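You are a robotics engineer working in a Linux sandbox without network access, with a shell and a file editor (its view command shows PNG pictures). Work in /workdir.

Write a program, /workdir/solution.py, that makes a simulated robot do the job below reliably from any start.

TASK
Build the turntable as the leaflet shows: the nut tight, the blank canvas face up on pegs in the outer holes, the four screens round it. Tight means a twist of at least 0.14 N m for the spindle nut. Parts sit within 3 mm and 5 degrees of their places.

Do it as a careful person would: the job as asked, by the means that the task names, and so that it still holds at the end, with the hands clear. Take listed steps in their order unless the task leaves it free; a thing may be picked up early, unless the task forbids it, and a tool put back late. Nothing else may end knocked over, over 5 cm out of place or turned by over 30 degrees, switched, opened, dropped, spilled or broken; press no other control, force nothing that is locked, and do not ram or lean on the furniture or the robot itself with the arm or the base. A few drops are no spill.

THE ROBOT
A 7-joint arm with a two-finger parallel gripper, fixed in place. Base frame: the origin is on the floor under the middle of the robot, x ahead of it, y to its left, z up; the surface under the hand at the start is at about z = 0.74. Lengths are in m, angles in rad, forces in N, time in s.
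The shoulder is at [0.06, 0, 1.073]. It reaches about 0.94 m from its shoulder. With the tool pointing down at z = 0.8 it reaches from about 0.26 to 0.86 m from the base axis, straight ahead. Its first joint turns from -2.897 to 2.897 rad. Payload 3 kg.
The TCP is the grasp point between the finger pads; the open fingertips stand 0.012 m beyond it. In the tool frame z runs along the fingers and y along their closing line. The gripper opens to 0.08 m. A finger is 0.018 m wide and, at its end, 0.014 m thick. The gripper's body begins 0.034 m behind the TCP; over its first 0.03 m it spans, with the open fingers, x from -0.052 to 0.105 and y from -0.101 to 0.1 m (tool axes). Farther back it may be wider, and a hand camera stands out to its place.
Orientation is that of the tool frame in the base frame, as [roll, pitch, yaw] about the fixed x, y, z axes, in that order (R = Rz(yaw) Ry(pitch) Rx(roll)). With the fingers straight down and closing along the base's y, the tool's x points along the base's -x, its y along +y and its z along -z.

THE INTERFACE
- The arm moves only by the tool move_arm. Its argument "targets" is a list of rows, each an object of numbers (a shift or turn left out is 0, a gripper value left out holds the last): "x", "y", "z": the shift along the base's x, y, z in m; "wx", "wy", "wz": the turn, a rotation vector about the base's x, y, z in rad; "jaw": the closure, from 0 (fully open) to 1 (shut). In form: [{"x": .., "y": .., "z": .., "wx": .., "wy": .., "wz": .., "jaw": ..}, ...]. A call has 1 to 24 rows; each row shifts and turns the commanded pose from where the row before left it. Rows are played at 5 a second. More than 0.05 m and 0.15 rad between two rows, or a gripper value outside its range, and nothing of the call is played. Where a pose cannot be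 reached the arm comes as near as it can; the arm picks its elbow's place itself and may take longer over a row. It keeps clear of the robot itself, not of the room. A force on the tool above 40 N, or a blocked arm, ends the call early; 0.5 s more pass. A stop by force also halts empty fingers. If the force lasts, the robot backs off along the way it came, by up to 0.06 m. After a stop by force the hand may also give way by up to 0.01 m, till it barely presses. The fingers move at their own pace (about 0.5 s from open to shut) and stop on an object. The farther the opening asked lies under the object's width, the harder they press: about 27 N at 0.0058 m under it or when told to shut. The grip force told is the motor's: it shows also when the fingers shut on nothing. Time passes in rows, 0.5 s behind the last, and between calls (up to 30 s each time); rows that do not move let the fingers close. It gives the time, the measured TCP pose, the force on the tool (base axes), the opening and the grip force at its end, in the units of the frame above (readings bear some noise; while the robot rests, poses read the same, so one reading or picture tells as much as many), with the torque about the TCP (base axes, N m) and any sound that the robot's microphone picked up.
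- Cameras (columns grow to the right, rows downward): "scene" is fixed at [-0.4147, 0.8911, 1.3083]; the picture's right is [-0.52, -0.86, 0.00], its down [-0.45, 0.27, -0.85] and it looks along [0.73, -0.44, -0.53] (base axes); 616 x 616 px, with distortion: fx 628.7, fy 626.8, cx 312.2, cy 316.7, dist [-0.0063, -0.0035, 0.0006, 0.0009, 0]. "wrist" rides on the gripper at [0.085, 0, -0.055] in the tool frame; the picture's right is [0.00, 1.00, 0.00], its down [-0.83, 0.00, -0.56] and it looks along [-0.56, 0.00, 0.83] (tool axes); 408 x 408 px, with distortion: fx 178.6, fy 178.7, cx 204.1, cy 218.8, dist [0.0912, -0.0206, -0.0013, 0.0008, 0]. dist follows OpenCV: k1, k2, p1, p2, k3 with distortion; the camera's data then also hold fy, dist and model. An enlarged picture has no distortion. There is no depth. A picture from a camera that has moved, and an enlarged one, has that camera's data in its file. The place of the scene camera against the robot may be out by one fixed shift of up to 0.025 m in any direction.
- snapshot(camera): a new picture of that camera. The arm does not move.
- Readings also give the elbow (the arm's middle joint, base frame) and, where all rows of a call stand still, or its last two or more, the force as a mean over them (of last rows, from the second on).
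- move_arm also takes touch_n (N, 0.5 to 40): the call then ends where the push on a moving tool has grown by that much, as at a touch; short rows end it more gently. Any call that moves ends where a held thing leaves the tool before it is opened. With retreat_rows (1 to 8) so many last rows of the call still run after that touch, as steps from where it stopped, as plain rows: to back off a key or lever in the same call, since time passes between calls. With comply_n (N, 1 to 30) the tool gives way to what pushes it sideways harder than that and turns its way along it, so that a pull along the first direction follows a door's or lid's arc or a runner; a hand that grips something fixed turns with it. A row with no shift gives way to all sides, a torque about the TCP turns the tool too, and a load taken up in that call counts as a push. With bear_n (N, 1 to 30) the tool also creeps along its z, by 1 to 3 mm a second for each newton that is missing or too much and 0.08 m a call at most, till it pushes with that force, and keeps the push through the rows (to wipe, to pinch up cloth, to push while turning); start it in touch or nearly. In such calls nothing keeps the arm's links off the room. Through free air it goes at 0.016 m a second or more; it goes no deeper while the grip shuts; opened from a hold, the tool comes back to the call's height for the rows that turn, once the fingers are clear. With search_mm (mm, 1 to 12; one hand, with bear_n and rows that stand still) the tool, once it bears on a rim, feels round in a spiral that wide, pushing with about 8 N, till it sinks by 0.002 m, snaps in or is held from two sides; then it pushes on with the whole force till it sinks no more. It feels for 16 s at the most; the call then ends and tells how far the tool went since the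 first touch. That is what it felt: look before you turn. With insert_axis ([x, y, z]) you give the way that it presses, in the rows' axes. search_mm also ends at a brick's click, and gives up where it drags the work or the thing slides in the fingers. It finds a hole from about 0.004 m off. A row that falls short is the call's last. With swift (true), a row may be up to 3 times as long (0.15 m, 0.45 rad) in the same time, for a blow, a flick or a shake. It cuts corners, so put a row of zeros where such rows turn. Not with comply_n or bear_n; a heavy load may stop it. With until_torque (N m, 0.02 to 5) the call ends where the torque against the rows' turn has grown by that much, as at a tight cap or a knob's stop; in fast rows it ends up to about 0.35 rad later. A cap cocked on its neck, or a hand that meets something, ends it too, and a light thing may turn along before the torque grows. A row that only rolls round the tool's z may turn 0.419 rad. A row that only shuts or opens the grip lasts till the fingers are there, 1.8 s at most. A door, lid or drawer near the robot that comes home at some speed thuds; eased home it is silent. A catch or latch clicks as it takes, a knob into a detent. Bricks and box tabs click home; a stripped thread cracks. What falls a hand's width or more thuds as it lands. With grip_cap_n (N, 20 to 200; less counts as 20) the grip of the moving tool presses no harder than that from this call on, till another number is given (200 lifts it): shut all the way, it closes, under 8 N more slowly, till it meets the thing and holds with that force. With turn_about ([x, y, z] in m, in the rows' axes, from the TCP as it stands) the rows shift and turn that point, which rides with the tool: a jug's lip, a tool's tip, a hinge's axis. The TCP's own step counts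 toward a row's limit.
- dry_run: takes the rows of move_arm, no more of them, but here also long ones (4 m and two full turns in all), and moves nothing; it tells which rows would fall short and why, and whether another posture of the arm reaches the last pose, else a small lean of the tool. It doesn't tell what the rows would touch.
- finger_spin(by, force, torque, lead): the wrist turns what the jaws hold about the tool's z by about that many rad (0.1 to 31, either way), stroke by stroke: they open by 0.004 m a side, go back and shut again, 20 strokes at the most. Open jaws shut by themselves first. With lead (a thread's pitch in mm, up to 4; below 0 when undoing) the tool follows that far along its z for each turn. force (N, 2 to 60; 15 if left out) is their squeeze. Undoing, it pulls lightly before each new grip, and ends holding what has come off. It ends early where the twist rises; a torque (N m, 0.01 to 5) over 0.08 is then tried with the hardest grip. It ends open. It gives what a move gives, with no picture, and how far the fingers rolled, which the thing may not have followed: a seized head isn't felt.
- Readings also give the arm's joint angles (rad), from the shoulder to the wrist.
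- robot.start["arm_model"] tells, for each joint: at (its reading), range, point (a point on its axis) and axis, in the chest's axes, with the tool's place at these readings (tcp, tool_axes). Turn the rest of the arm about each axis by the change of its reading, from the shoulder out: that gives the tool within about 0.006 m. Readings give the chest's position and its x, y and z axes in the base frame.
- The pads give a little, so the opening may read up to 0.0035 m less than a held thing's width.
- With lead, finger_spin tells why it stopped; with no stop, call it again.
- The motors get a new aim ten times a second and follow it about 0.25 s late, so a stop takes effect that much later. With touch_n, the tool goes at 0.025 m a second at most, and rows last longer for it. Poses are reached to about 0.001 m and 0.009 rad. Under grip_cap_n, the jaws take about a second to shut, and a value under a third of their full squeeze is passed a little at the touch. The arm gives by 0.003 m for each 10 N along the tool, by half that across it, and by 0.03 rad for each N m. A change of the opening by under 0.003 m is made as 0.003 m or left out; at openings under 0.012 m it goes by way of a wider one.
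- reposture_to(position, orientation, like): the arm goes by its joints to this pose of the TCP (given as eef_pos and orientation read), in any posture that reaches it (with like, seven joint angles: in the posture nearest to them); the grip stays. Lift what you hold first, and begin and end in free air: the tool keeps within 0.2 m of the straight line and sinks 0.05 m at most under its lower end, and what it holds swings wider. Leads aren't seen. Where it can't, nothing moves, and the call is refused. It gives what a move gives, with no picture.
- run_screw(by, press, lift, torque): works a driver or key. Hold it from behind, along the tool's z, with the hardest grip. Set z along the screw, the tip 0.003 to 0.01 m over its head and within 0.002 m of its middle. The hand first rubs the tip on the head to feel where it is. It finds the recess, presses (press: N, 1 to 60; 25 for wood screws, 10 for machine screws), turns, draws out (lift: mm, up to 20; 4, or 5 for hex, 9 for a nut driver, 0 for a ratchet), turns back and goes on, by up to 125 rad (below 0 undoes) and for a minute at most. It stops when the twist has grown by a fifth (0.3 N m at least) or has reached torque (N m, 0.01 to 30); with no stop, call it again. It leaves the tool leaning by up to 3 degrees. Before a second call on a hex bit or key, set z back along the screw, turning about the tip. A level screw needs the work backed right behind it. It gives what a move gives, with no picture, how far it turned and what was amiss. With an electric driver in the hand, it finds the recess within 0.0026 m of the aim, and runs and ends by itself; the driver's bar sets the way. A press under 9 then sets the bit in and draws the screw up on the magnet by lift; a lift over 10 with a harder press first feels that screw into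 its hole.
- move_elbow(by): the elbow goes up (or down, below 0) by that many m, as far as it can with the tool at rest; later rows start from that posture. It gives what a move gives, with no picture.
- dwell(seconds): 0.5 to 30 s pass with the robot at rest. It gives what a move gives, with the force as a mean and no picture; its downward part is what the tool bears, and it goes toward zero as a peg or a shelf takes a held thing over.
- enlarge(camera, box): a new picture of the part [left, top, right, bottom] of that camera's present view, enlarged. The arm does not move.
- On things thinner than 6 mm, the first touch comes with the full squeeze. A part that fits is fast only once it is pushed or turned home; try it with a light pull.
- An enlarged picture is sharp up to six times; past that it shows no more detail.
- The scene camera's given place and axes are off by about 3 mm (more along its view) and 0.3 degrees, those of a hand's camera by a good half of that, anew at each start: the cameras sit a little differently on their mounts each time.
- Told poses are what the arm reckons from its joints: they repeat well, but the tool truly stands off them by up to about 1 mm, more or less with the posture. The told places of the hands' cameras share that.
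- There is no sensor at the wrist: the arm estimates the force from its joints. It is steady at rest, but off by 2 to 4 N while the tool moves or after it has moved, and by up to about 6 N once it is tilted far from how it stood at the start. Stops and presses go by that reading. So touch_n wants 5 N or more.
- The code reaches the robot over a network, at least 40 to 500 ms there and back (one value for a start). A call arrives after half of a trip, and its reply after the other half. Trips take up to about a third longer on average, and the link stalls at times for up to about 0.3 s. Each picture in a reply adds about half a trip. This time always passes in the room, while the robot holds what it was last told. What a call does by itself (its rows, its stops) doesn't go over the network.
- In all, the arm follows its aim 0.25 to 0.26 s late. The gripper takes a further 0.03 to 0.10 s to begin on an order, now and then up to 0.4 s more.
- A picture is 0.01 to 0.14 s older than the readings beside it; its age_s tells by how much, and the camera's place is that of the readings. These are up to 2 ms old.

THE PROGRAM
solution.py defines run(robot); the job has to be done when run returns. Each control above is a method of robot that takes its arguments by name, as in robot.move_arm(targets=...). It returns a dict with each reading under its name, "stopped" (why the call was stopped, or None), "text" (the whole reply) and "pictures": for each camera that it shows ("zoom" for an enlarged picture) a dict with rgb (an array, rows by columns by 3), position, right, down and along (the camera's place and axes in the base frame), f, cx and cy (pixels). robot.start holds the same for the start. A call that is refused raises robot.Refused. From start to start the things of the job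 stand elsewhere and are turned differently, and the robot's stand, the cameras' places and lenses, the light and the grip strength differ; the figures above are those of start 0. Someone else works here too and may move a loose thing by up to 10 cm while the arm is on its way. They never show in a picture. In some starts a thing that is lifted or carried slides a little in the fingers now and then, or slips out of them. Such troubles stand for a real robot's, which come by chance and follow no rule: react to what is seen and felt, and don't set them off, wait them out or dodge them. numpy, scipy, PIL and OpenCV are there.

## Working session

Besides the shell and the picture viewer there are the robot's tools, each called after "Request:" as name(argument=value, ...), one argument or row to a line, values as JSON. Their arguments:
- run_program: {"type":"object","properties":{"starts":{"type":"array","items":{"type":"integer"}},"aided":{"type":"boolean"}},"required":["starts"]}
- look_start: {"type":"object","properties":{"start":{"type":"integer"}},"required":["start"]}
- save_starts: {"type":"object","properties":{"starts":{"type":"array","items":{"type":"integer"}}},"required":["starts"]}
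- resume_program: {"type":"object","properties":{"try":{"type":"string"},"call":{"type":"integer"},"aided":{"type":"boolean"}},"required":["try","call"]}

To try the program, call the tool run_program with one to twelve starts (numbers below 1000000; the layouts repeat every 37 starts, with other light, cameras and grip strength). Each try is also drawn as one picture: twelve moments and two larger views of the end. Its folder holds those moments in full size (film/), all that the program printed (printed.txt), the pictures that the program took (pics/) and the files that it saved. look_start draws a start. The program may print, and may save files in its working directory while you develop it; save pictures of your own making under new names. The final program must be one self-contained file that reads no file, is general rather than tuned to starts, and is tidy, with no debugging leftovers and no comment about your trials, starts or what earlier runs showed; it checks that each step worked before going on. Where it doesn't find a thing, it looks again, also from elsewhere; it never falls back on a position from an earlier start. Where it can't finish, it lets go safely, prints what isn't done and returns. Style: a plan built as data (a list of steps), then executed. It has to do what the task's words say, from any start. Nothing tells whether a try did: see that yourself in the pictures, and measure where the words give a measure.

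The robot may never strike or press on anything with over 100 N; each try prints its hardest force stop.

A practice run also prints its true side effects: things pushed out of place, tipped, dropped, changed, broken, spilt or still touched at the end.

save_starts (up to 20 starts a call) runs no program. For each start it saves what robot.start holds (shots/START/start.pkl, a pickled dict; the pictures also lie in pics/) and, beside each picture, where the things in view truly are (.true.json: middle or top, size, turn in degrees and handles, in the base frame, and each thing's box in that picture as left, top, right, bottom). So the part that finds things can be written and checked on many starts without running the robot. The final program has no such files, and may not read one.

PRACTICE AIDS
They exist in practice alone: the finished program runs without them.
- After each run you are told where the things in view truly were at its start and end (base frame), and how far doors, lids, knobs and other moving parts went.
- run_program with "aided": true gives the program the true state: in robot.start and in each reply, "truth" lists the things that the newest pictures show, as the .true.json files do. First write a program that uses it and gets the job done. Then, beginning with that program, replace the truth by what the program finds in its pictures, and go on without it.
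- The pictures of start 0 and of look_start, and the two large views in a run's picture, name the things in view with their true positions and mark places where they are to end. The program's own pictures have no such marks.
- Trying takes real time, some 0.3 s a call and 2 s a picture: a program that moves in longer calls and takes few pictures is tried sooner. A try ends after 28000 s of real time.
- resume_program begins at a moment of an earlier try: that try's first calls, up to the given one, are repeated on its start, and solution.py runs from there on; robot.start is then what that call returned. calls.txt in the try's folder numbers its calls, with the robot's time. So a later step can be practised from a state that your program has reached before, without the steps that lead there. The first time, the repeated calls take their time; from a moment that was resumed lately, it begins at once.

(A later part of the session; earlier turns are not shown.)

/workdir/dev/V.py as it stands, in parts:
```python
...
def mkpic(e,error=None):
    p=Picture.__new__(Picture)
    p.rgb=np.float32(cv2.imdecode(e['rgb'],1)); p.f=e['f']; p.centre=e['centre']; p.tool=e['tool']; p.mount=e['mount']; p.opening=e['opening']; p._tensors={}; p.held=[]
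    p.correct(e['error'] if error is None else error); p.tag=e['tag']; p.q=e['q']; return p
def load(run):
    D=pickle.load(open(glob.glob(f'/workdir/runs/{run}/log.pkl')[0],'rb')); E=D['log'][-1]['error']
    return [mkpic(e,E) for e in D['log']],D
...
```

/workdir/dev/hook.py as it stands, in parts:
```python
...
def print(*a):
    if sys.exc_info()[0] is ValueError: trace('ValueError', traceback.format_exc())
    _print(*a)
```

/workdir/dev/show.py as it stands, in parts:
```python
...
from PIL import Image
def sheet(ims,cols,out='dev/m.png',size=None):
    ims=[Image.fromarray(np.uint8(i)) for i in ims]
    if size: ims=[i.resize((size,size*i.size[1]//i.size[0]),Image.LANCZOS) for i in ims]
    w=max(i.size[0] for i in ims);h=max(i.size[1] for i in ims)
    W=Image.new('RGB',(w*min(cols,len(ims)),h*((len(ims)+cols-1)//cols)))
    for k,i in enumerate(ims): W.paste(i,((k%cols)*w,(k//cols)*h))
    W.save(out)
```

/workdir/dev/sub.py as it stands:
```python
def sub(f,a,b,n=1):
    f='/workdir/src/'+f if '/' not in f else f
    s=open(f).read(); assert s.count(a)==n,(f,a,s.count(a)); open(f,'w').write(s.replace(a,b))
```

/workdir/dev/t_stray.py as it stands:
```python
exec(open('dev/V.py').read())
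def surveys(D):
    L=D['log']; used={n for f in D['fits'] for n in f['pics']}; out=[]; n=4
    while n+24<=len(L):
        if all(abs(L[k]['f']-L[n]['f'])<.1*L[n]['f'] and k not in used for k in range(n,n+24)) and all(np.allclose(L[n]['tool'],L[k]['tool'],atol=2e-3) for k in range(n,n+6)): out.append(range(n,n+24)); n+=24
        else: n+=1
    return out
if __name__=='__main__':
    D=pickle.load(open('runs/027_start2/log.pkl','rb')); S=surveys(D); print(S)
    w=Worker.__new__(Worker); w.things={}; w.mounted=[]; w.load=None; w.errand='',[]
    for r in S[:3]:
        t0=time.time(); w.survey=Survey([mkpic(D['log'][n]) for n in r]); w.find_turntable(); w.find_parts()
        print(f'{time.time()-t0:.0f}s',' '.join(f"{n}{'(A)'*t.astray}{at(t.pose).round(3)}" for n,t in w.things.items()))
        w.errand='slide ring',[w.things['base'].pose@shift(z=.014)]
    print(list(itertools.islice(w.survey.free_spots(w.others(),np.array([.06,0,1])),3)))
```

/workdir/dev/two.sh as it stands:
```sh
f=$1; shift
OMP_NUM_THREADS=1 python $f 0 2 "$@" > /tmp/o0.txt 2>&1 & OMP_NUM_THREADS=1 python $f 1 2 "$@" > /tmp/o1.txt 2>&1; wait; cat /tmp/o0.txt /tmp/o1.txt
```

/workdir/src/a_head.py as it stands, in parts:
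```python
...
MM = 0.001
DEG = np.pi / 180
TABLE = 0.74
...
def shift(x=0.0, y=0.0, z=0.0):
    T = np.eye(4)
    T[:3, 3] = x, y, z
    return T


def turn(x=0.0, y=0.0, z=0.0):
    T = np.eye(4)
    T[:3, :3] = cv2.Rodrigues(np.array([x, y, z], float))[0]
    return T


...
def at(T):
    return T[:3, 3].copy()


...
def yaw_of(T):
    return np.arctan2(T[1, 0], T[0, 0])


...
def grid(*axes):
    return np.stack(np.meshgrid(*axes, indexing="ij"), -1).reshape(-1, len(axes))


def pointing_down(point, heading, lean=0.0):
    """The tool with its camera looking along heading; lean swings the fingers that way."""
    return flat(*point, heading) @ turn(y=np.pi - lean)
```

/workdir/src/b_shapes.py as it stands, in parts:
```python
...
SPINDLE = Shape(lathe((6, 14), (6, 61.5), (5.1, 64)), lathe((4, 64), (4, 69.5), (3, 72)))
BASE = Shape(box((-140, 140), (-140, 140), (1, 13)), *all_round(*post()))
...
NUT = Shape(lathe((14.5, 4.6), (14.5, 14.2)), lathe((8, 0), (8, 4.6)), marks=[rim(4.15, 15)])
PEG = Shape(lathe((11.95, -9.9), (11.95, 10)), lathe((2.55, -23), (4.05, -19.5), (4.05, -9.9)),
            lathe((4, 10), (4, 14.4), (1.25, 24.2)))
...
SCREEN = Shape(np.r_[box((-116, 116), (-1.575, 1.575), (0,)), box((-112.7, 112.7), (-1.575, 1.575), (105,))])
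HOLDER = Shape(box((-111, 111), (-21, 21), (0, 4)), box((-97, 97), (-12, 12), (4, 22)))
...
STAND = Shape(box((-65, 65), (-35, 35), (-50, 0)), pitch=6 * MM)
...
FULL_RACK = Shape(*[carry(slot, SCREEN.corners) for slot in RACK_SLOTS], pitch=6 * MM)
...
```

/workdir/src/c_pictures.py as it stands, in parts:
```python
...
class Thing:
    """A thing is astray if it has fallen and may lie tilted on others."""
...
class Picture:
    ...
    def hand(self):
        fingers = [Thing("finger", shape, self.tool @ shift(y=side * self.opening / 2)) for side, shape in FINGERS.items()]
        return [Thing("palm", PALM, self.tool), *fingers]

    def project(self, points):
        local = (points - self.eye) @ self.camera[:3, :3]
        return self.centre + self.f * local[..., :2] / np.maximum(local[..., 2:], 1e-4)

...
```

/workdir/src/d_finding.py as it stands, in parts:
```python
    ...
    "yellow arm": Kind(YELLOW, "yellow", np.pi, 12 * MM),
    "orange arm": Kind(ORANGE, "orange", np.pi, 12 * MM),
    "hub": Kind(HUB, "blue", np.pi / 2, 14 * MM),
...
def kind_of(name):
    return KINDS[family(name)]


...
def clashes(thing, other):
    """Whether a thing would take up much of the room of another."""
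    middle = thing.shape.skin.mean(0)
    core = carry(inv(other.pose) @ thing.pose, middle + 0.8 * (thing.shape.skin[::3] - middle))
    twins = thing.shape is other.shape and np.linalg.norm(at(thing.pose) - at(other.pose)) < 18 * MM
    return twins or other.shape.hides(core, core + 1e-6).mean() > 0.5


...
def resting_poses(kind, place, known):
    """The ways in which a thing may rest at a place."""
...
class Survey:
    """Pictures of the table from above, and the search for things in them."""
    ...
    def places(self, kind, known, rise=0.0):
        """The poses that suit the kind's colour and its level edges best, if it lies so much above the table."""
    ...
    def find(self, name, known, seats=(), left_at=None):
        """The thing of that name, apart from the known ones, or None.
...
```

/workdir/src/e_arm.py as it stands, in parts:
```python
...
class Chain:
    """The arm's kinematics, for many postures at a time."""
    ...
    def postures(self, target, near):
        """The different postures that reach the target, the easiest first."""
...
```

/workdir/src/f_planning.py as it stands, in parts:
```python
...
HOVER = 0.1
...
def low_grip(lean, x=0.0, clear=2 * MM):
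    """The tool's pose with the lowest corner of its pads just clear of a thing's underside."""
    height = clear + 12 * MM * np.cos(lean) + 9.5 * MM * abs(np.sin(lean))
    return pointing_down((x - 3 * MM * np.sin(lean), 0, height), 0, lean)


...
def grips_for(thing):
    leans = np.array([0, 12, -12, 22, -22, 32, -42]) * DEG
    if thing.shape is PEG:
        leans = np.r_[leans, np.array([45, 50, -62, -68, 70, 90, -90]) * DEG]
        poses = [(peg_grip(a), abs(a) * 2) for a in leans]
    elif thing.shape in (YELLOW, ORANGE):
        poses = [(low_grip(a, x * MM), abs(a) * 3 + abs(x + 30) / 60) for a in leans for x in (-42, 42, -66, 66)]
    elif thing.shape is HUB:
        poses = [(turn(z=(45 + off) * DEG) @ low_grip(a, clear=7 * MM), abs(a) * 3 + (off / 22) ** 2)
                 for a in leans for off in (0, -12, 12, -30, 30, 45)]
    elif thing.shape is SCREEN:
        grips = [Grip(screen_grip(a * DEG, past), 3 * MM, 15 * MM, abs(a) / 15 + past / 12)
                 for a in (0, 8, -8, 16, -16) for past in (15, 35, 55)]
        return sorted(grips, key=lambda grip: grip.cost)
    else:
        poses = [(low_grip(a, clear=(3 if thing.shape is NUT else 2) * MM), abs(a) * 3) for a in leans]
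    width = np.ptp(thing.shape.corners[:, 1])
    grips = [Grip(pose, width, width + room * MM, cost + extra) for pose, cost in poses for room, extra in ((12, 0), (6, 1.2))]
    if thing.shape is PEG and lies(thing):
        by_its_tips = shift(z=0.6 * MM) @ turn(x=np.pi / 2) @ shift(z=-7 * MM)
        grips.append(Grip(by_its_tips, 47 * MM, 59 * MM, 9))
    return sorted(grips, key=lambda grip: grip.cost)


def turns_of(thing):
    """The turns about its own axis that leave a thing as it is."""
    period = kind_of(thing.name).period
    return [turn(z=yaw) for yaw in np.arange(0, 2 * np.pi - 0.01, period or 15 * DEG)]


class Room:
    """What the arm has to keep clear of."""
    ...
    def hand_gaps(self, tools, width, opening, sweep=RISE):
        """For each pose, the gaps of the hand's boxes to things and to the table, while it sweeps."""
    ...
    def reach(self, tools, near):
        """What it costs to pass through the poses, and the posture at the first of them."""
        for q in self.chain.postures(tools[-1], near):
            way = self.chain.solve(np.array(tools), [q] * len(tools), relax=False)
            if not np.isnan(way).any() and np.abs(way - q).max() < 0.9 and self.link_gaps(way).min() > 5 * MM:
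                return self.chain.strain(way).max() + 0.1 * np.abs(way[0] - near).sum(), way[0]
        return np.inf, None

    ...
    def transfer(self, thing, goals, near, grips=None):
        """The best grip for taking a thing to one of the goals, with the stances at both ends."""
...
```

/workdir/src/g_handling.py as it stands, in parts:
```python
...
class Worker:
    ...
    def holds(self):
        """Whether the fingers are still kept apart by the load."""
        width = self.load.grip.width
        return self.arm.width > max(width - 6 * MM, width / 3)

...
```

View /workdir/runs/049_start342/film.png

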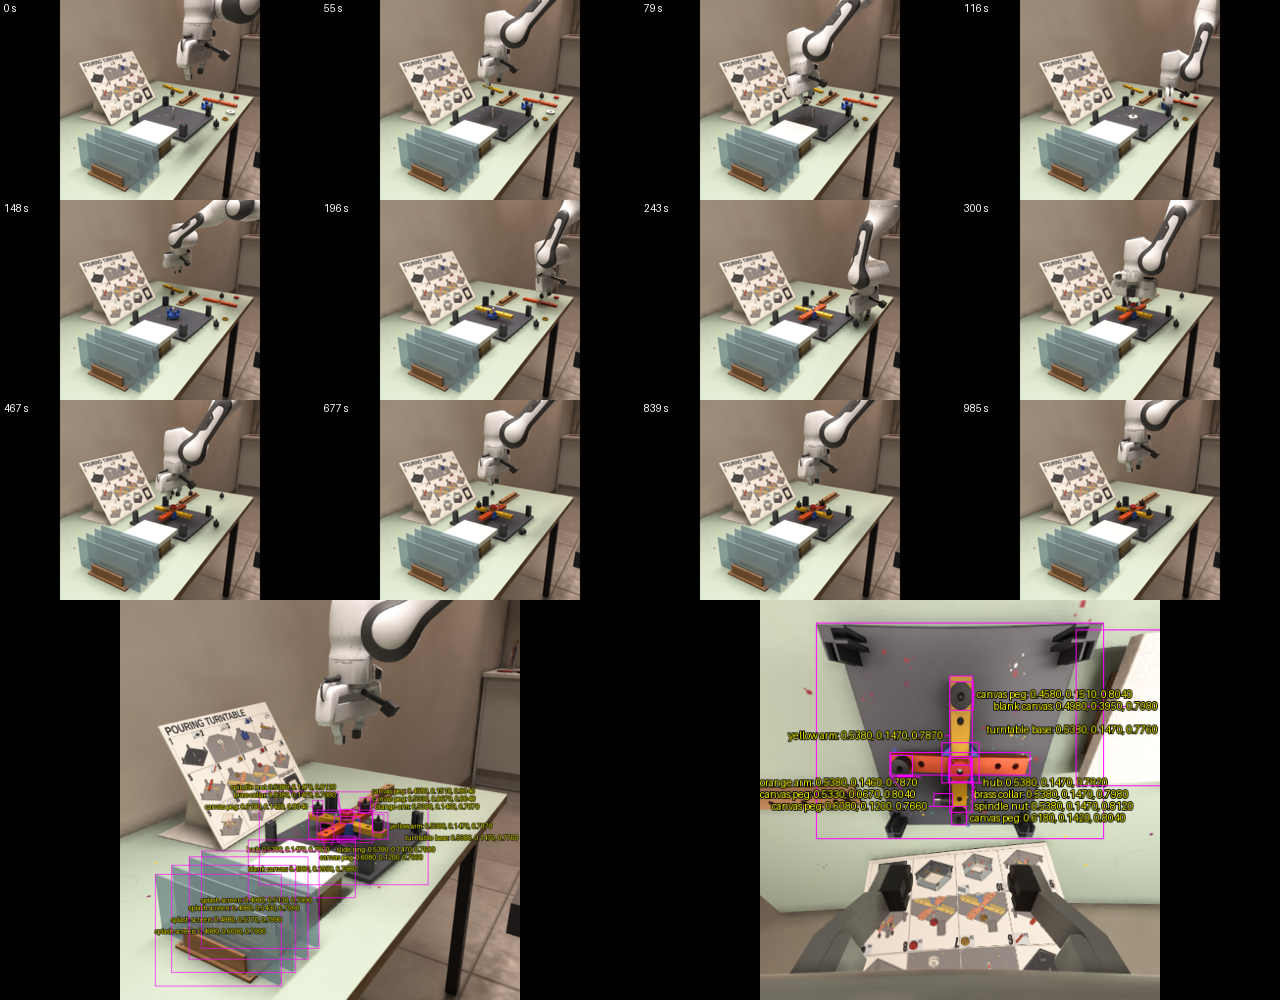

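```bash
cd /workdir && cat >> dev/V.py <<'E'
def world(run):
    D=pickle.load(open(f'/workdir/runs/{run}/log.pkl','rb'))
    ch=Chain(pickle.load(open('/workdir/shots/9/start.pkl','rb')))
    SH = lambda n: {'spindle': SPINDLE, 'stand': STAND, 'screen': SCREEN, 'rack': FULL_RACK}.get(n.rstrip(' 1234')) or kind_of(n).shape
    return D,ch,{n: Thing(n, SH(n), T) for n, T in D['things']}
E
cat > /tmp/t.py <<'E'
exec(open('/workdir/dev/V.py').read())
D,ch,things=world('049_start340'); c=things['hub']; q=D['log'][-1]['q']
room=Room(ch,[t for t in things.values() if t is not c])
print(at(c.pose),yaw_of(c.pose)/DEG, np.arctan2(.336,.828)/DEG)
for g in grips_for(c):
  if g.opening>0.066:
    for T in turns_of(c):
        tool=c.pose@T@g.pose
        r=room.reach([shift(z=HOVER)@tool,tool],q)
        if r[1] is not None: print(round(g.cost,1),tool[:3,2].round(2),(room.hand_gaps([tool],g.width,g.opening)*1e3).round(1),round(r[0],1))
print(room.transfer(c,[c.pose],q))
for lean in (0,12,22,32,42,50,60,-12,-22,-32,-42,-50,-60):
    for r in np.arange(0.76,1.05,.005):
        tool=pointing_down((0.06+r,0,0.76),0 if lean>=0 else np.pi,lean*DEG)
        if not ch.postures(tool,q): break
    print(lean,round(r,3), (Room(ch,[]).hand_gaps([shift(z=TABLE)@low_grip(lean*DEG)],.03,.04)*1e3).round(0))
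E
OMP_NUM_THREADS=1 python /tmp/t.py; sed -n 175,350p src/d_finding.py
```

```text
[0.8864 0.3347 0.74  ] 73.62661847470008 22.08717160322835
None
0 0.8 [[1000.   21.   26.   47.   48.   76.   68.   58.]]
12 0.84 [[1000.   21.   26.   41.   56.   64.   44.   37.]]
22 0.865 [[1000.   20.   24.   35.   60.   52.   23.   19.]]
32 0.88 [[1000.   18.   22.   28.   63.   38.    1.   -0.]]
42 0.89 [[1000.   16.   20.   20.   64.   23.  -21.  -19.]]
50 0.89 [[1000.   14.   17.   13.   63.   11.  -38.  -34.]]
60 0.76 [[1000.   12.   13.    4.   61.   -5.  -58.  -51.]]
-12 0.84 [[1000.   21.   26.   41.   38.   83.   81.   76.]]
-22 0.86 [[1000.   20.   24.   35.   28.   86.   89.   88.]]
-32 0.88 [[1000.   18.   22.   28.   18.   87.   95.   98.]]
-42 0.89 [[1000.   16.   20.   20.    7.   85.   98.  105.]]
-50 0.89 [[1000.   14.   17.   13.   -2.   81.   98.  108.]]
-60 0.76 [[1000.   12.   13.    4.  -13.   75.   95.  109.]]

def turn_cone_right(peg, pictures, others=()):
    """A peg's cone is black and its pin bright; turns it end for end if it was taken the other way."""
    ends = []
    for end in (1, -1):
        points = carry(peg.pose, grid((-1.5, 0, 1.5), (-1.5, 0, 1.5), (13 * end, 15 * end, 17 * end)) * MM)
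        body = Thing("body", PEG_BODY, peg.pose)
        shades = [sample(p.rgb, p.project(points)[None])[0, p.sees(points, [body, *others]), 1]
                  / sample(p.rgb, p.project(carry(peg.pose, PEG_BODY.skin * 0.7))[None])[0, :, 1].mean() for p in pictures]
        ends.append(np.concatenate([*shades, [1.5] * 4]).mean())
    if ends[0] > ends[1]:
        peg.pose = peg.pose @ turn(x=np.pi)


def fill(mask, pixels, value=1):
    cv2.fillConvexPoly(mask, cv2.convexHull(np.int32(np.clip(pixels, -1e5, 1e5) * 16)), value, shift=4)


class Survey:
    """Pictures of the table from above, and the search for things in them."""
    CELL, CORNER, SIZE = 3 * MM, np.array([-0.4, -0.8]), (480, 630)

    def __init__(self, pictures):
        """Where a picture is burnt out, it may show the table or something white."""
        mix = np.float32([(1, 1, 0), (-2, 0, 1), (1, -1, 0)])
        shades = [np.log(cv2.GaussianBlur(p.rgb, (0, 0), 0.8) + 3) @ mix for p in pictures]
        pixels = np.concatenate([cv2.blur(shade, (5, 5))[::8, ::8].reshape(-1, 3) for shade in shades])
        pixels = pixels[(pixels[:, 2] < BURNT) & (np.abs(pixels[:, 1] - np.median(pixels[:, 1])) < 0.25)]
        table = np.median(pixels[np.abs(pixels[:, 0] - np.percentile(pixels[:, 0], 1)) < 0.045], axis=0)
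        self.shades = {}
        for picture, shade in zip(pictures, shades):
            bare = (np.abs(shade[..., :2] - table[:2]) < (0.05, 0.2)).all(2) | (shade[..., 2] > BURNT)
            if bare.mean() > 0.03:
                self.shades[picture] = shade - np.float32([*table[:2], np.median(shade[bare, 2])])
        if not self.shades:
            raise Trouble("the table is not in sight")
        green, burnt = self.plan_view(lambda p: (self.likeness(self.shades[p], "table"), np.log(p.rgb[..., 1] + 3) > BURNT), TABLE)
        self.table, self.searched = self.hull(green), self.hull(green + burnt)

    def hull(self, view):
        """The convex area that takes in all wide patches of a plan view."""
        patches = cv2.morphologyEx(np.uint8(view > 0.5), cv2.MORPH_OPEN, np.ones((7, 7)))
        if patches.any():
            fill(patches, cv2.findNonZero(patches))
        return patches

    @staticmethod
    def likeness(shade, colour):
        low, high = np.float32(COLOURS[colour]).T
        a, b, c = cv2.split(np.clip(np.minimum(shade - low, high - shade) * np.float32([25, 10, 7]) + 0.5, 0, 1))
        return a * b * c

    def plan_view(self, layers, z, known=()):
        """The means of each picture's layers over the cells of the level z, where no known thing covers them."""
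        total = 0
        for picture in self.shades:
            lens = np.array([(picture.f, 0, picture.centre[0]), (0, picture.f, picture.centre[1]), (0, 0, 1)])
            cells = np.transpose([(0, self.CELL, 0), (self.CELL, 0, 0), np.r_[self.CORNER, z] - picture.eye])
            free = np.ones(picture.rgb.shape[:2], np.float32)
            for thing in known:
                for solid in thing.shape.solids:
                    fill(free, picture.project(carry(thing.pose, solid)), 0)
            free = cv2.erode(free, np.ones((5, 5)))
            total += cv2.warpPerspective(cv2.blur(cv2.merge([free, *[layer * free for layer in layers(picture)]]), (3, 3)),
                                         lens @ picture.camera[:3, :3].T @ cells, self.SIZE[::-1],
                                         flags=cv2.INTER_LINEAR | cv2.WARP_INVERSE_MAP)
        count, *sums = cv2.split(total)
        return sums / np.maximum(count, 0.8)

    def cells(self, points):
        return tuple(np.clip(np.int32((points[:, :2] - self.CORNER) / self.CELL + 0.5), 0, np.subtract(self.SIZE, 1)).T)

    def heights(self, things):
        """The height of the top of the things over each cell."""
        heights = np.full(self.SIZE, TABLE)
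        solids = [carry(t.pose, solid) for t in things for solid in t.shape.solids]
        for solid in sorted(solids, key=lambda solid: solid[:, 2].max()):
            fill(heights, (solid[:, 1::-1] - self.CORNER[::-1]) / self.CELL, solid[:, 2].max())
        return heights

    def places(self, kind, known, rise=0.0):
        """The poses that suit the kind's colour and its level edges best, if it lies so much above the table."""
        view, *edges = self.plan_view(lambda p: (self.likeness(self.shades[p], kind.colour), *cv2.split(p.level_tensor())),
                                      TABLE + rise + kind.foot + kind.level, known)
        shape, half = kind.shape, int(kind.shape.radius / self.CELL) + 4
        level = shape.sharp & (np.abs(shape.points[:, 2] - kind.level) < 2.5 * MM) & (np.abs(shape.runs[:, 2]) < 0.1)
        best, yaws, poses = np.zeros(self.SIZE, np.float32), np.zeros(self.SIZE), []
        first, last = (-135 * DEG, 46 * DEG) if shape is LEAFLET else (0, kind.period or DEG)
        for yaw in np.arange(first, last, 5 * DEG):
            inside, lines = (np.zeros((2 * half + 1, 2 * half + 1), number) for number in (np.float32, np.complex64))
            fill(inside, carry(turn(z=yaw), shape.corners)[:, 1::-1] / self.CELL + half)
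            around = cv2.dilate(inside, np.ones((7, 7))) - inside
            points, runs = (carry(turn(z=yaw), vectors[level]) for vectors in (shape.points, shape.runs))
            np.add.at(lines, tuple(np.int32(points[:, :2] / self.CELL + half + 0.5).T), (runs @ (1j, -1, 0)) ** 2 / len(runs))
            outlined = sum(cv2.filter2D(part, -1, cv2.GaussianBlur(kernel, (0, 0), 1.0))
                           for part, kernel in zip(edges, (lines.real, lines.imag)))
            filled, spilt = (cv2.filter2D(view, -1, area / area.sum()).clip(0) for area in (inside, around))
            score = (filled - 0.6 * spilt + 6 * outlined * np.sqrt(filled)) * self.searched
            yaws[score > best] = yaw
            best = np.maximum(best, score)
        while len(poses) < 8 and best.max() > 0.08:
            i, j = np.unravel_index(best.argmax(), best.shape)
            poses.append(flat(*self.CORNER + self.CELL * np.array([i, j]), TABLE + kind.foot, yaws[i, j]))
            cv2.circle(best, (int(j), int(i)), max(6, half // 2), 0, -1)
        return poses

    def showing(self, thing):
        points = carry(thing.pose, thing.shape.skin[::7])
        return [p for p in self.shades if p.holds(p.project(points)).mean() > 0.02]

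    def colour_share(self, thing, colour, others):
        """The share of the thing's visible skin that has the colour."""
        points, shares = carry(thing.pose, thing.shape.skin[::1 + len(thing.shape.skin) // 600]), [[0.0] * 10]
        for picture in self.showing(thing):
            likeness = self.likeness(sample(self.shades[picture], picture.project(points)[None]), colour)[0]
            shares.append(likeness[picture.sees(points, [thing, *others], hand=False)])
        return np.concatenate(shares).mean()

    def settle(self, guesses, known):
        """The one of the guesses for a place that fits the pictures best, and how well it does."""
        kind, pictures = kind_of(guesses[0].name), self.showing(guesses[0])
        near = [t for t in known if distance(t, at(guesses[0].pose)) < 0.1]
        if kind.shape in (LEAFLET, FULL_RACK):
            snap(guesses[0], pictures, near, 40 * MM, 9 * DEG, blur=4)
        scores = [snap(thing, pictures, near, 9 * MM, 3 * DEG * (len(guesses) == 1))
                  * self.colour_share(thing, kind.colour, near) for thing in guesses]
        results = []
        for k in np.argsort(scores)[::-1][:4]:
            thing = guesses[k]
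            fit_resting(thing, pictures, leeway(thing), near, reaches=(4, 3, 2, 2))
            if kind.shape is PEG and lies(thing):
                turn_cone_right(thing, pictures, near)
            share = scan(thing, pictures, np.zeros((1, 6)), thing.pose, near, 1.0, doubt=1.6 * kind.shape.radius / MM)[0]
            results.append((share * self.colour_share(thing, kind.colour, near) ** 0.3, thing))
        return max(results, key=lambda result: result[0])

    def find(self, name, known, seats=(), left_at=None):
        """The thing of that name, apart from the known ones, or None.

        With seats, it was on its way to one of them. It may then have fallen on top of other things,
        most likely near the point where it left the hand.
        """
        def rank(result):
            merit, thing = result
            return merit * (max(0.9 - 1.5 * np.linalg.norm((at(thing.pose) - left_at)[:2]), 0.45) if thing.astray else 1)

        kind = kind_of(name)
        covering = [t for t in known if t.shape is not (HOLDER if kind.shape is PEG else BASE)]
        groups = [[Thing(name, kind.shape, pose) for pose in resting_poses(kind, place, known)]
                  for place in self.places(kind, covering)]
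        if seats:
            heights = self.heights([t for t in known if t.shape is not SPINDLE])
            covering = [t for t in known if t.shape not in (BASE, SPINDLE, HOLDER, RING, HUB, YELLOW, ORANGE, COLLAR)]
            groups += [[Thing(name, kind.shape, seat)] for seat in seats]
            groups += [[Thing(name, kind.shape, pose, True)
                        for pose in fallen_poses(kind, place, lambda points: heights[self.cells(points)])]
                       for rise in (10 * MM, 30 * MM, 54 * MM) for place in self.places(kind, covering, rise)]
        results = [(merit, thing) for merit, thing in (self.settle(guesses, known) for guesses in groups)
                   if not any(clashes(thing, other) for other in known)]
        merit, thing = max(results, key=rank, default=(0, None))
        return thing if merit > 0.17 else None

    def free_spots(self, things, shoulder):
        """Places on the table within easy reach, those with most room round them first."""
        free = self.table * (self.heights(things) == TABLE)
        room = np.minimum(cv2.distanceTransform(free, cv2.DIST_L2, 5) * self.CELL, 0.12).ravel()
        points = self.CORNER + self.CELL * grid(*map(np.arange, self.SIZE))
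        radius = np.linalg.norm(points - shoulder[:2], axis=1)
        room *= (radius > 0.33) & (radius < 0.72)
        while room.max() > 0.035:
            yield points[room.argmax()]
            room[np.linalg.norm(points - points[room.argmax()], axis=1) < 0.06] = 0

    def on_table(self, points):
        return cv2.erode(self.table, np.ones((9, 9)))[self.cells(points)].all()
```

```bash
cd /workdir && cat dev/show.py; cat dev/t_later.py | head -40; cat > /tmp/t.py <<'E'
exec(open('/workdir/dev/V.py').read())
P,D=load('049_start342')
pt=np.array([[0.608,0.12,0.766]]); ims=[]
for k,p in enumerate(P):
    if k>100 and p.holds(p.project(pt))[0] and p.eye[2]>1.0:
        u=np.int32(p.project(pt)[0]); r=int(p.f*0.06/np.linalg.norm(p.eye-pt))
        im=cv2.getRectSubPix(np.uint8(255*(p.rgb/255)**.7),(2*r,2*r),tuple(map(float,u))); im=cv2.resize(im,(250,250),interpolation=cv2.INTER_CUBIC); cv2.putText(im,str(k),(5,20),0,.7,(255,0,0),2); ims.append(im); print(k,p.eye,2*r)
ims=ims[-10:]; ims+= [ims[0]*0]*(10-len(ims))
cv2.imwrite('dev/m.png',np.vstack([np.hstack(ims[:5]),np.hstack(ims[5:])])[...,::-1])
E
python /tmp/t.py
```

```text
import pickle,sys,numpy as np
from PIL import Image
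def sheet(ims,cols,out='dev/m.png',size=None):
    ims=[Image.fromarray(np.uint8(i)) for i in ims]
    if size: ims=[i.resize((size,size*i.size[1]//i.size[0]),Image.LANCZOS) for i in ims]
    w=max(i.size[0] for i in ims);h=max(i.size[1] for i in ims)
    W=Image.new('RGB',(w*min(cols,len(ims)),h*((len(ims)+cols-1)//cols)))
    for k,i in enumerate(ims): W.paste(i,((k%cols)*w,(k//cols)*h))
    W.save(out)
exec(open('dev/t_stray.py').read().split("if __name__")[0])
NM={'turntable base':'base','brass collar':'collar','spindle nut':'nut','canvas peg':'peg','blank canvas':'canvas','splash screen':'screen'}
orig=Survey.settle; R=[]
def settle(self,guesses,known):
    r=orig(self,guesses,known); R.append(r); return r
Survey.settle=settle
for run in sys.argv[3:][int(sys.argv[1])::int(sys.argv[2])]:
    D=pickle.load(open(f'runs/{run}/log.pkl','rb')); S=surveys(D)
    if len(S)<2: continue
    r=S[1]; s=Survey([mkpic(D['log'][n]) for n in r]); TT={}
    for n in r:
        for t in D['log'][n].get('truth') or []: TT[(t['name'],tuple(np.round(t['centre'],2)))]=t
    T=[]
    for t in TT.values():
        x=true_thing(t); x.name=NM.get(x.name,x.name); x.tilt=t['tilt']; T.append(x)
    base=[x for x in T if x.name=='base'][0]; fixed=[Thing('spindle',SPINDLE,base.pose)]
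    for n in ('leaflet','holder'): fixed.append(s.find(n,[base]+fixed))
    for x in T:
        if x.name in('base','screen','canvas'): continue
        high=at(x.pose)[2]>(.775 if x.shape is PEG else .745) or x.tilt>3
        if not high: continue
        R.clear(); t0=time.time(); others=[y for y in T if y is not x]
        t=s.find(x.name,others+fixed,[x.pose if x.tilt<3 else base.pose@shift(z=.054)],at(x.pose))
        e=lambda t:np.linalg.norm(at(t.pose)-at(x.pose))
        print(run,x.name,at(x.pose).round(3),'tilt',x.tilt,'found',t and round(e(t)*1e3,1),t and t.astray,'true',round(max([m for m,t in R if e(t)<.006] or [0]),2),'false',round(max([m for m,t in R if e(t)>.02 and all(np.linalg.norm(at(t.pose)-at(y.pose))>.018 for y in others if y.shape is t.shape)] or [0]),2),f'{time.time()-t0:.0f}s',flush=True)
102 [0.2847 0.2876 1.249 ] 114
103 [0.2847 0.2876 1.249 ] 108
111 [0.4208 0.0571 1.2492] 124
118 [ 0.3622 -0.2046  1.2495] 110
141 [ 0.3626 -0.2048  1.2487] 110
146 [0.4208 0.0572 1.2495] 124
149 [0.2846 0.2878 1.2492] 114
150 [0.2845 0.2878 1.2492] 108
193 [ 0.3629 -0.2044  1.2496] 110
198 [0.4208 0.0567 1.2497] 124
201 [0.2852 0.2875 1.2492] 114
202 [0.2852 0.2875 1.2492] 108
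227 [ 0.4247 -0.0191  1.2495] 120
231 [0.3398 0.2347 1.2493] 116
251 [ 0.3851 -0.1664  1.2492] 114
252 [ 0.3851 -0.1664  1.2492] 108
256 [0.4108 0.1017 1.2493] 124
259 [0.2475 0.3131 1.2493] 108
287 [ 0.4175 -0.0755  1.2497] 118
289 [0.3727 0.1885 1.2499] 122
291 [0.3727 0.1885 1.25  ] 120
```

View /workdir/dev/m.png

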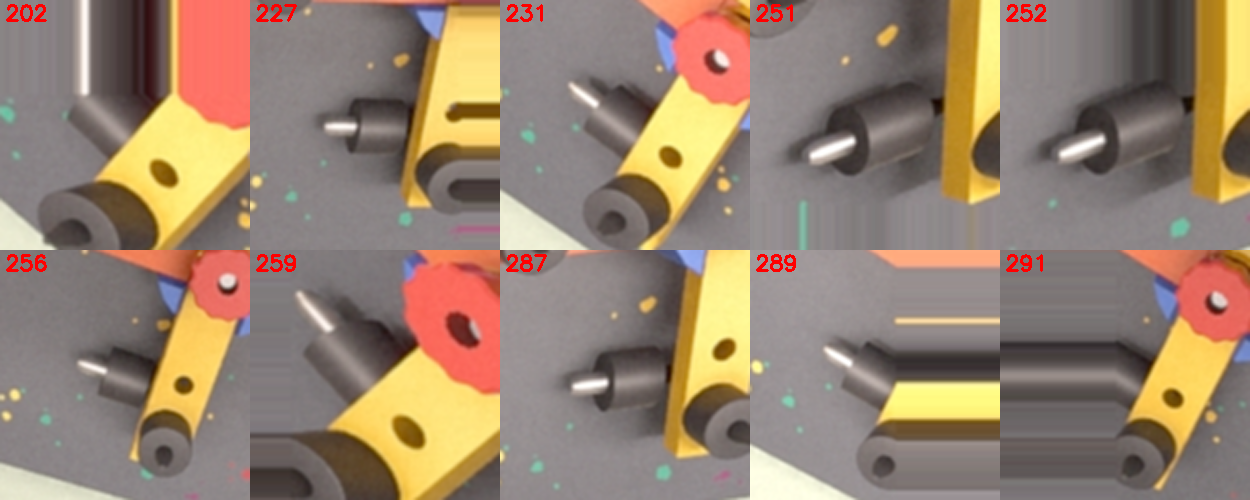

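```bash
cd /workdir && sed -n 1,28p src/d_finding.py; head -12 dev/t_stray.py; cat > dev/t_c342.py <<'E'
exec(open('dev/t_stray.py').read().split("if __name__")[0])
orig=Survey.settle; R=[]
def settle(self,guesses,known):
    g0=at(guesses[0].pose); r=orig(self,guesses,known); R.append((*r,g0)); return r
Survey.settle=settle
D,ch,things=world('049_start342'); S=surveys(D); print(len(S))
seat=things['orange arm'].pose@shift(0.08,0,.024)
if at(seat)[1]<0.14: seat=things['orange arm'].pose@shift(-0.08,0,.024)
for r in S[int(sys.argv[1])+3::int(sys.argv[2])]:
    s=Survey([mkpic(D['log'][n]) for n in r]); R.clear(); t0=time.time()
    t=s.find('peg 4',list(things.values()),[seat],np.array([.533,.067,.8]))
    print('found',t and (at(t.pose),t.pose[:3,2],t.astray),time.time()-t0,len(R))
    for m,t,g in sorted(R,key=lambda r:-r[0])[:4]+[r for r in R if np.linalg.norm(r[2][:2]-[.608,.12])<.025]: print('  ',round(m,2),at(t.pose),g,t.astray)
E
sh dev/two.sh dev/t_c342.py
```

```text
# ---------------------------------------------------------------- finding things

# Ranges of purpleness, warmth and brightness (logarithms), all counted from the table's.
COLOURS = {
    "table": ((-0.09, 0.06), (-0.15, 0.3), (-0.8, 0.5)),
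    "white": ((0.07, 0.35), (-0.25, 0.15), (-0.03, 3)),
    "paper": ((0.09, 0.35), (-0.15, 0.25), (-0.3, 3)),
    "glass": ((0.04, 0.2), (-0.4, 0.1), (-0.7, 0.0)),
    "grey": ((0.14, 0.45), (-0.3, 0.05), (-1.5, -0.25)),
    "black": ((0.05, 0.5), (-0.25, 0.25), (-5, -0.45)),
    "blue": ((0.1, 1.2), (-3, -0.5), (-3, 1)),
    "wood": ((-0.15, 0.35), (0.45, 1.15), (-2.5, 0.1)),
    "yellow": ((-4, -0.15), (0.4, 5), (-1.2, 1)),
    "brass": ((-3, -0.1), (0.3, 3), (-2, 1)),
    "orange": ((0.1, 0.9), (0.6, 3), (-2, 1)),
    "red": ((0.6, 3), (0.6, 3), (-3, 1)),
}
BURNT = np.log(253)
LYING = turn(y=np.pi / 2)


@dataclass(eq=False)
class Kind:
    """What a thing looks like: period is the turn that leaves it looking the same, 0 if it is round."""
    shape: Shape
    colour: str
exec(open('dev/V.py').read())
def surveys(D):
    L=D['log']; used={n for f in D['fits'] for n in f['pics']}; out=[]; n=4
    while n+24<=len(L):
        if all(abs(L[k]['f']-L[n]['f'])<.1*L[n]['f'] and k not in used for k in range(n,n+24)) and all(np.allclose(L[n]['tool'],L[k]['tool'],atol=2e-3) for k in range(n,n+6)): out.append(range(n,n+24)); n+=24
        else: n+=1
    return out
if __name__=='__main__':
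    D=pickle.load(open('runs/027_start2/log.pkl','rb')); S=surveys(D); print(S)
    w=Worker.__new__(Worker); w.things={}; w.mounted=[]; w.load=None; w.errand='',[]
    for r in S[:3]:
        t0=time.time(); w.survey=Survey([mkpic(D['log'][n]) for n in r]); w.find_turntable(); w.find_parts()
7
found None 6.293220520019531 33
   0.13 [0.6464 0.2505 0.8163] [0.6535 0.259  0.8158] True
   0.1 [0.5088 0.1772 0.8004] [0.5125 0.181  0.8004] True
   0.1 [0.5683 0.1767 0.7955] [0.5815 0.175  0.7649] True
   0.1 [0.6628 0.0248 0.8135] [0.6595 0.025  0.8159] True
found None 6.0835981369018555 33
   0.14 [0.2915 0.1196 0.7521] [0.2995 0.112  0.7519] True
   0.14 [ 0.6094 -0.4299  0.752 ] [ 0.608 -0.419  0.763] False
   0.12 [ 0.2915 -0.1566  0.7519] [ 0.2995 -0.158   0.7519] True
   0.1 [ 0.2976 -0.1202  0.7519] [ 0.2995 -0.119   0.7519] True
7
found None 11.670207500457764 33
   0.15 [0.4104 0.0441 0.8164] [0.4135 0.04   0.8159] True
   0.14 [0.6505 0.2494 0.8152] [0.6535 0.259  0.8158] True
   0.13 [0.6349 0.0384 0.8169] [0.6415 0.028  0.8158] True
   0.12 [0.457  0.133  0.8163] [0.4675 0.127  0.8178] True
found None 6.160707712173462 33
   0.17 [ 1.0007 -0.1687  0.7515] [ 1.0015 -0.17    0.7519] True
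   0.13 [ 1.0053 -0.1729  0.752 ] [ 1.01  -0.176  0.763] False
   0.13 [ 0.2919 -0.1049  0.7521] [ 0.2995 -0.095   0.7519] True
   0.13 [0.6447 0.2491 0.8164] [0.6535 0.256  0.8158] True
```

```bash
cd /workdir && sed -n 1,165p src/c_pictures.py
```

```text
# ---------------------------------------------------------------- pictures and fits

@dataclass(eq=False)
class Thing:
    """A thing is astray if it has fallen and may lie tilted on others."""
    name: str
    shape: Shape
    pose: np.ndarray
    astray: bool = False


def camera_pose(data):
    return from_axes(data["right"], data["down"], data["along"], data["position"])


class Picture:
    """An undistorted wrist picture with the tool's pose and the camera's mounting error."""

    def __init__(self, data, tool, mount, opening, error):
        self.rgb = np.float32(data["rgb"])
        self.f, self.centre = data["f"], np.array([data["cx"], data["cy"]]) - 0.5
        self.tool, self.mount, self.opening = tool, mount, opening
        self.correct(error)
        self.held, self._tensors = [], {}

    def correct(self, error):
        self.camera = self.tool @ error @ self.mount
        self.eye = at(self.camera)

    def hand(self):
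        fingers = [Thing("finger", shape, self.tool @ shift(y=side * self.opening / 2)) for side, shape in FINGERS.items()]
        return [Thing("palm", PALM, self.tool), *fingers]

    def project(self, points):
        local = (points - self.eye) @ self.camera[:3, :3]
        return self.centre + self.f * local[..., :2] / np.maximum(local[..., 2:], 1e-4)

    def on_level(self, pixels, z):
        rays = np.c_[(pixels - self.centre) / self.f, np.ones(len(pixels))] @ self.camera[:3, :3].T
        return self.eye + rays * ((z - self.eye[2]) / np.minimum(rays[:, 2:], -1e-3))

    def holds(self, pixels, margin=2):
        return ((pixels >= margin) & (pixels <= len(self.rgb) - 1 - margin)).all(-1)

    def sees(self, points, things=(), hand=True):
        seen = self.holds(self.project(points))
        for thing in [*self.hand() * hand, *self.held, *things]:
            back, left = inv(thing.pose), np.flatnonzero(seen)
            seen[left] = ~thing.shape.hides(carry(back, points[left]), carry(back, self.eye))
        return seen

    def motion(self, points, frame):
        """Pixels moved by the points for a small shift and turn along the axes of frame."""
        axes = frame[:3, :3].T
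        ways = np.concatenate([np.broadcast_to(axes, (len(points), 3, 3)),
                               np.cross(axes, (points - at(frame))[:, None])], 1)
        return (self.project(points[:, None] + 1e-5 * ways) - self.project(points)[:, None]) / 1e-5

    def tensor(self, blur):
        """Edge strength by direction (cosine and sine of twice its angle), 1 for a clear edge."""
        if blur not in self._tensors:
            smooth = cv2.GaussianBlur(self.rgb, (0, 0), 1.0)
            gx, gy = (cv2.Sobel(smooth, -1, *d, scale=1 / 8) for d in ((1, 0), (0, 1)))
            parts = np.dstack([(gx * gx - gy * gy).sum(2), 2 * (gx * gy).sum(2), (gx * gx + gy * gy).sum(2)])
            floor = 8 * np.percentile(parts[..., 2], 40) + 1.0
            local = cv2.GaussianBlur(parts[..., 2], (0, 0), 1.5)
            strength = parts[..., :2] / (0.6 * parts[..., 2] + 0.4 * local + floor)[..., None]
            self._tensors[blur] = cv2.GaussianBlur(strength, (0, 0), blur) * max(1, blur / 1.6)
        return self._tensors[blur]

    def level_tensor(self):
        """The same for the directions that the edges would have on a level plane."""
        strength = self.tensor(1.0) @ np.complex64([1, 1j])
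        across, (x, y) = np.sqrt(strength), np.float32((np.arange(len(self.rgb))[:, None] - self.centre) / self.f).T
        normals = np.dstack([across.real, across.imag, -across.real * x - across.imag * y[:, None]])
        doubled = (normals @ np.complex64(self.camera[0, :3] + 1j * self.camera[1, :3])) ** 2
        doubled *= np.abs(strength) / (np.abs(doubled) + 1e-9)
        return np.dstack([doubled.real, doubled.imag])


def sample(image, pixels):
    pixels = np.float32(pixels)
    return cv2.remap(image, pixels[..., 0], pixels[..., 1], cv2.INTER_LINEAR, borderMode=cv2.BORDER_REPLICATE)


def outline(thing, picture, others=(), spacing=4, hand=True):
    """The visible edge points of a thing, and the edges' normals in the picture."""
    shape = thing.shape
    to_eye = unit(carry(inv(thing.pose), picture.eye) - shape.points)
    front_a, front_b = ((to_eye * faces).sum(1) > np.sin(DEG) for faces in (shape.faces_a, shape.faces_b))
    index = np.flatnonzero((front_a != front_b) | (front_a & shape.sharp))
    points = carry(thing.pose, shape.points[index])
    pixels = picture.project(points)
    along = unit(picture.project(carry(thing.pose, shape.points[index] + 1e-4 * shape.runs[index])) - pixels)
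    keep = np.flatnonzero(picture.holds(pixels))
    keep = keep[picture.sees(points[keep], [thing, *others], hand)]
    cells = np.c_[pixels[keep] // spacing, np.abs(along[keep, 0]) > 0.7]
    keep = keep[np.unique(cells, axis=0, return_index=True)[1]]
    return points[keep], along[keep, ::-1] * (1, -1)


def edge_offsets(picture, points, normals, reach):
    """How far along its normal the nearest clear edge lies from each point, and its weight."""
    steps = np.arange(-reach - 2, reach + 2.1, 0.5)
    lines = picture.project(points)[:, None] + steps[:, None] * normals[:, None]
    aside = (normals[:, ::-1] * (1, -1))[:, None]
    profile = sum(sample(picture.rgb, lines + k * aside) for k in (-1.5, -0.5, 0.5, 1.5)) / 4
    profile = cv2.GaussianBlur(profile, (9, 1), 1.4)
    slope = np.linalg.norm(profile[:, 2:] - profile[:, :-2], axis=2)
    steps, before, middle, after = steps[2:-2], slope[:, :-2], slope[:, 1:-1], slope[:, 2:]
    clear = middle ** 2 / (middle ** 2 + (2.5 * np.percentile(slope, 30) + 1) ** 2)
    merit = (middle >= before) * (middle > after) * clear * middle ** 0.5 * np.exp(-(steps / reach) ** 2)
    best = np.arange(len(points)), merit.argmax(1)
    bend = np.minimum(before[best] - 2 * middle[best] + after[best], -1e-6)
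    offsets = steps[best[1]] + 0.25 * np.clip((before[best] - after[best]) / bend, -2, 2)
    return offsets, clear[best] ** 2 * (merit[best] > 0)


def measure(thing, picture, frame, reach, others=(), hand=True):
    """Equations that tie a small move of the thing to the edges near its outline."""
    points, normals = outline(thing, picture, others, hand=hand)
    if not len(points):
        return []
    rows = (picture.motion(points, frame) * normals[:, None]).sum(2)
    return [(rows, *edge_offsets(picture, points, normals, reach))]


def scan(thing, pictures, moves, frame, others=(), blur=2.0, hand=True, doubt=0):
    """The share of the outline that lies on edges, for each small move (six numbers in frame).

    As many points as doubt tells count as missed, so that a short outline counts for little.
    """
    total, count = np.zeros(len(moves)), doubt
    for picture in pictures:
        points, normals = outline(thing, picture, others, 4 + 2 * blur, hand)
        if len(points):
            pixels = picture.project(points) + np.tensordot(moves, picture.motion(points, frame), (1, 1))
            doubled = np.c_[normals[:, 0] ** 2 - normals[:, 1] ** 2, 2 * normals[:, 0] * normals[:, 1]]
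            total += ((sample(picture.tensor(blur), pixels) * doubled).sum(2) * picture.holds(pixels, 0)).sum(1)
            count += len(points)
    return total / max(count, 1)


def solve(rows, offsets, weights, spread, strayed, tolerance):
    """A robust least-squares step, held back by the expected spread of each unknown."""
    step = np.zeros(len(spread))
    for scale in (2.0, 1.4, 1.0, 1.0):
        agree = weights / (1 + ((offsets - rows @ step) / (scale * tolerance)) ** 2) ** 2
        scaled = rows * spread
        normal = scaled.T @ (scaled * agree[:, None]) / 4 + np.eye(len(spread))
        step = spread * np.linalg.solve(normal, scaled.T @ (agree * offsets) / 4 - strayed / spread)
    return step


def fit(thing, pictures, spread, others=(), axes=None, reaches=(6, 4, 3, 2, 2)):
    """Moves the thing onto its edges in the pictures; returns the share of them that agree.

    spread tells how far it may be off along and about the axes (those of the base by default).
    """
    spread, strayed, share = np.maximum(spread, 1e-7), np.zeros(6), 0.0
    for reach in reaches:
        frame = moved_to(np.eye(4) if axes is None else axes, at(thing.pose))
        found = sum((measure(thing, picture, frame, reach, others) for picture in pictures), [])
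```

```bash
cd /workdir && PYTHONPATH=dev python - <<'E'
from sub import sub
# reach
sub('f_planning.py','''    leans = np.array([0, 12, -12, 22, -22, 32, -42]) * DEG
''','''    """The grips that suit a thing, the best first; the last of the slants is for the very end of the arm's reach."""
    leans = np.array([0, 12, -12, 22, -22, 32, -42]) * DEG
    slants = [*[(a, 0) for a in leans], (leans[-1], 7)]
''')
sub('f_planning.py','''        poses = [(turn(z=(45 + off) * DEG) @ low_grip(a, clear=7 * MM), abs(a) * 3 + (off / 22) ** 2)
                 for a in leans for off in (0, -12, 12, -30, 30, 45)]
''','''        poses = [(turn(z=(45 + off) * DEG) @ low_grip(a, x * MM, 7 * MM), abs(a) * 3 + x + (off / 22) ** 2)
                 for a, x in slants for off in (0, -12, 12, -30, 30, 45)]
''')
sub('f_planning.py','''[(low_grip(a, clear=(3 if thing.shape is NUT else 2) * MM), abs(a) * 3) for a in leans]''','''[(low_grip(a, x * MM, (3 if thing.shape is NUT else 2) * MM), abs(a) * 3 + x) for a, x in slants]''')
# plate search
sub('d_finding.py','''        most likely near the point where it left the hand.
        """
''','''        most likely near the point where it left the hand. A peg hardly stands out from the base's
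        plate, so every place on that is tried where no good one is found.
        """
''')
sub('d_finding.py','''        kind = kind_of(name)
        covering = [t for t in known if t.shape is not (HOLDER if kind.shape is PEG else BASE)]
        groups = [[Thing(name, kind.shape, pose) for pose in resting_poses(kind, place, known)]
                  for place in self.places(kind, covering)]
''','''        def resting_at(places):
            return [[Thing(name, kind.shape, pose) for pose in resting_poses(kind, place, known)] for place in places]

        def settled(groups):
            return [(merit, thing) for merit, thing in (self.settle(guesses, known) for guesses in groups)
                    if merit > 0.17 and not any(clashes(thing, other) for other in known)]

        kind = kind_of(name)
        groups = resting_at(self.places(kind, [t for t in known if t.shape is not (HOLDER if kind.shape is PEG else BASE)]))
''')
sub('d_finding.py','''        results = [(merit, thing) for merit, thing in (self.settle(guesses, known) for guesses in groups)
                   if not any(clashes(thing, other) for other in known)]
        merit, thing = max(results, key=rank, default=(0, None))
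        return thing if merit > 0.17 else None
''','''        results = settled(groups)
        if seats and kind.shape is PEG and max(map(rank, results), default=0) < 0.3:
            plate = grid(*[np.linspace(-0.128, 0.128, 17)] * 2, (kind.foot,))
            results += settled(resting_at(t.pose @ shift(*place) for t in known if t.shape is BASE for place in plate))
        return max(results, key=rank, default=(0, None))[1]
''')
E
sed -i 's/\[:4\]+\[r for r in R if np.linalg.norm(r\[2\]\[:2\]-\[.608,.12\])<.025\]/[:7]/' dev/t_c342.py; sh dev/two.sh dev/t_c342.py
```

```text
7
found (array([0.543, 0.087, 0.766]), array([0.0597, 0.9982, 0.    ]), False) 154.67839431762695 322
   0.27 [0.543 0.087 0.766] [0.552  0.0824 0.777 ] False
   0.27 [0.6087 0.1203 0.766 ] [0.618  0.1278 0.777 ] False
   0.27 [0.6085 0.1203 0.766 ] [0.6173 0.1118 0.777 ] False
   0.27 [0.6086 0.1203 0.766 ] [0.6013 0.1124 0.777 ] False
   0.27 [0.5284 0.0597 0.777 ] [0.5194 0.0678 0.777 ] False
   0.27 [0.5285 0.0592 0.777 ] [0.5188 0.0518 0.777 ] False
   0.26 [0.6085 0.1202 0.766 ] [0.602  0.1284 0.777 ] False
found (array([0.609 , 0.1202, 0.766 ]), array([0.0721, 0.9974, 0.    ]), False) 169.53652143478394 322
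   0.32 [0.609  0.1202 0.766 ] [0.6013 0.1124 0.777 ] False
   0.31 [0.609  0.1202 0.766 ] [0.6173 0.1118 0.777 ] False
   0.31 [0.609  0.1202 0.766 ] [0.602  0.1284 0.777 ] False
   0.31 [0.609  0.1202 0.766 ] [0.618  0.1278 0.777 ] False
   0.26 [0.5361 0.0591 0.777 ] [0.5507 0.0505 0.777 ] False
   0.25 [0.5429 0.1    0.766 ] [0.5367 0.0991 0.777 ] False
   0.25 [0.5268 0.0612 0.777 ] [0.5188 0.0518 0.777 ] False
7
found (array([0.4539, 0.1579, 0.777 ]), array([ 0., -0.,  1.]), False) 147.4502010345459 322
   0.28 [0.4539 0.1579 0.777 ] [0.4434 0.167  0.777 ] False
   0.25 [0.5291 0.0615 0.777 ] [0.5194 0.0678 0.777 ] False
   0.25 [0.5328 0.0553 0.777 ] [0.5347 0.0511 0.777 ] False
   0.25 [0.4535 0.1498 0.777 ] [0.4428 0.151  0.777 ] False
   0.23 [0.5436 0.2211 0.766 ] [0.542 0.227 0.777] False
   0.22 [0.6184 0.1171 0.777 ] [0.6173 0.1118 0.777 ] False
   0.21 [0.6082 0.12   0.766 ] [0.618  0.1278 0.777 ] False
found (array([0.53  , 0.0606, 0.777 ]), array([ 0., -0.,  1.]), False) 158.4102873802185 322
   0.36 [0.53   0.0606 0.777 ] [0.5194 0.0678 0.777 ] False
   0.3 [0.6084 0.1203 0.766 ] [0.602  0.1284 0.777 ] False
   0.29 [0.6084 0.1203 0.766 ] [0.6173 0.1118 0.777 ] False
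   0.29 [0.6084 0.1203 0.766 ] [0.6013 0.1124 0.777 ] False
   0.28 [0.5337 0.0601 0.777 ] [0.5347 0.0511 0.777 ] False
   0.28 [0.6084 0.1203 0.766 ] [0.618  0.1278 0.777 ] False
   0.28 [0.5017 0.1488 0.766 ] [0.4907 0.149  0.777 ] False
```

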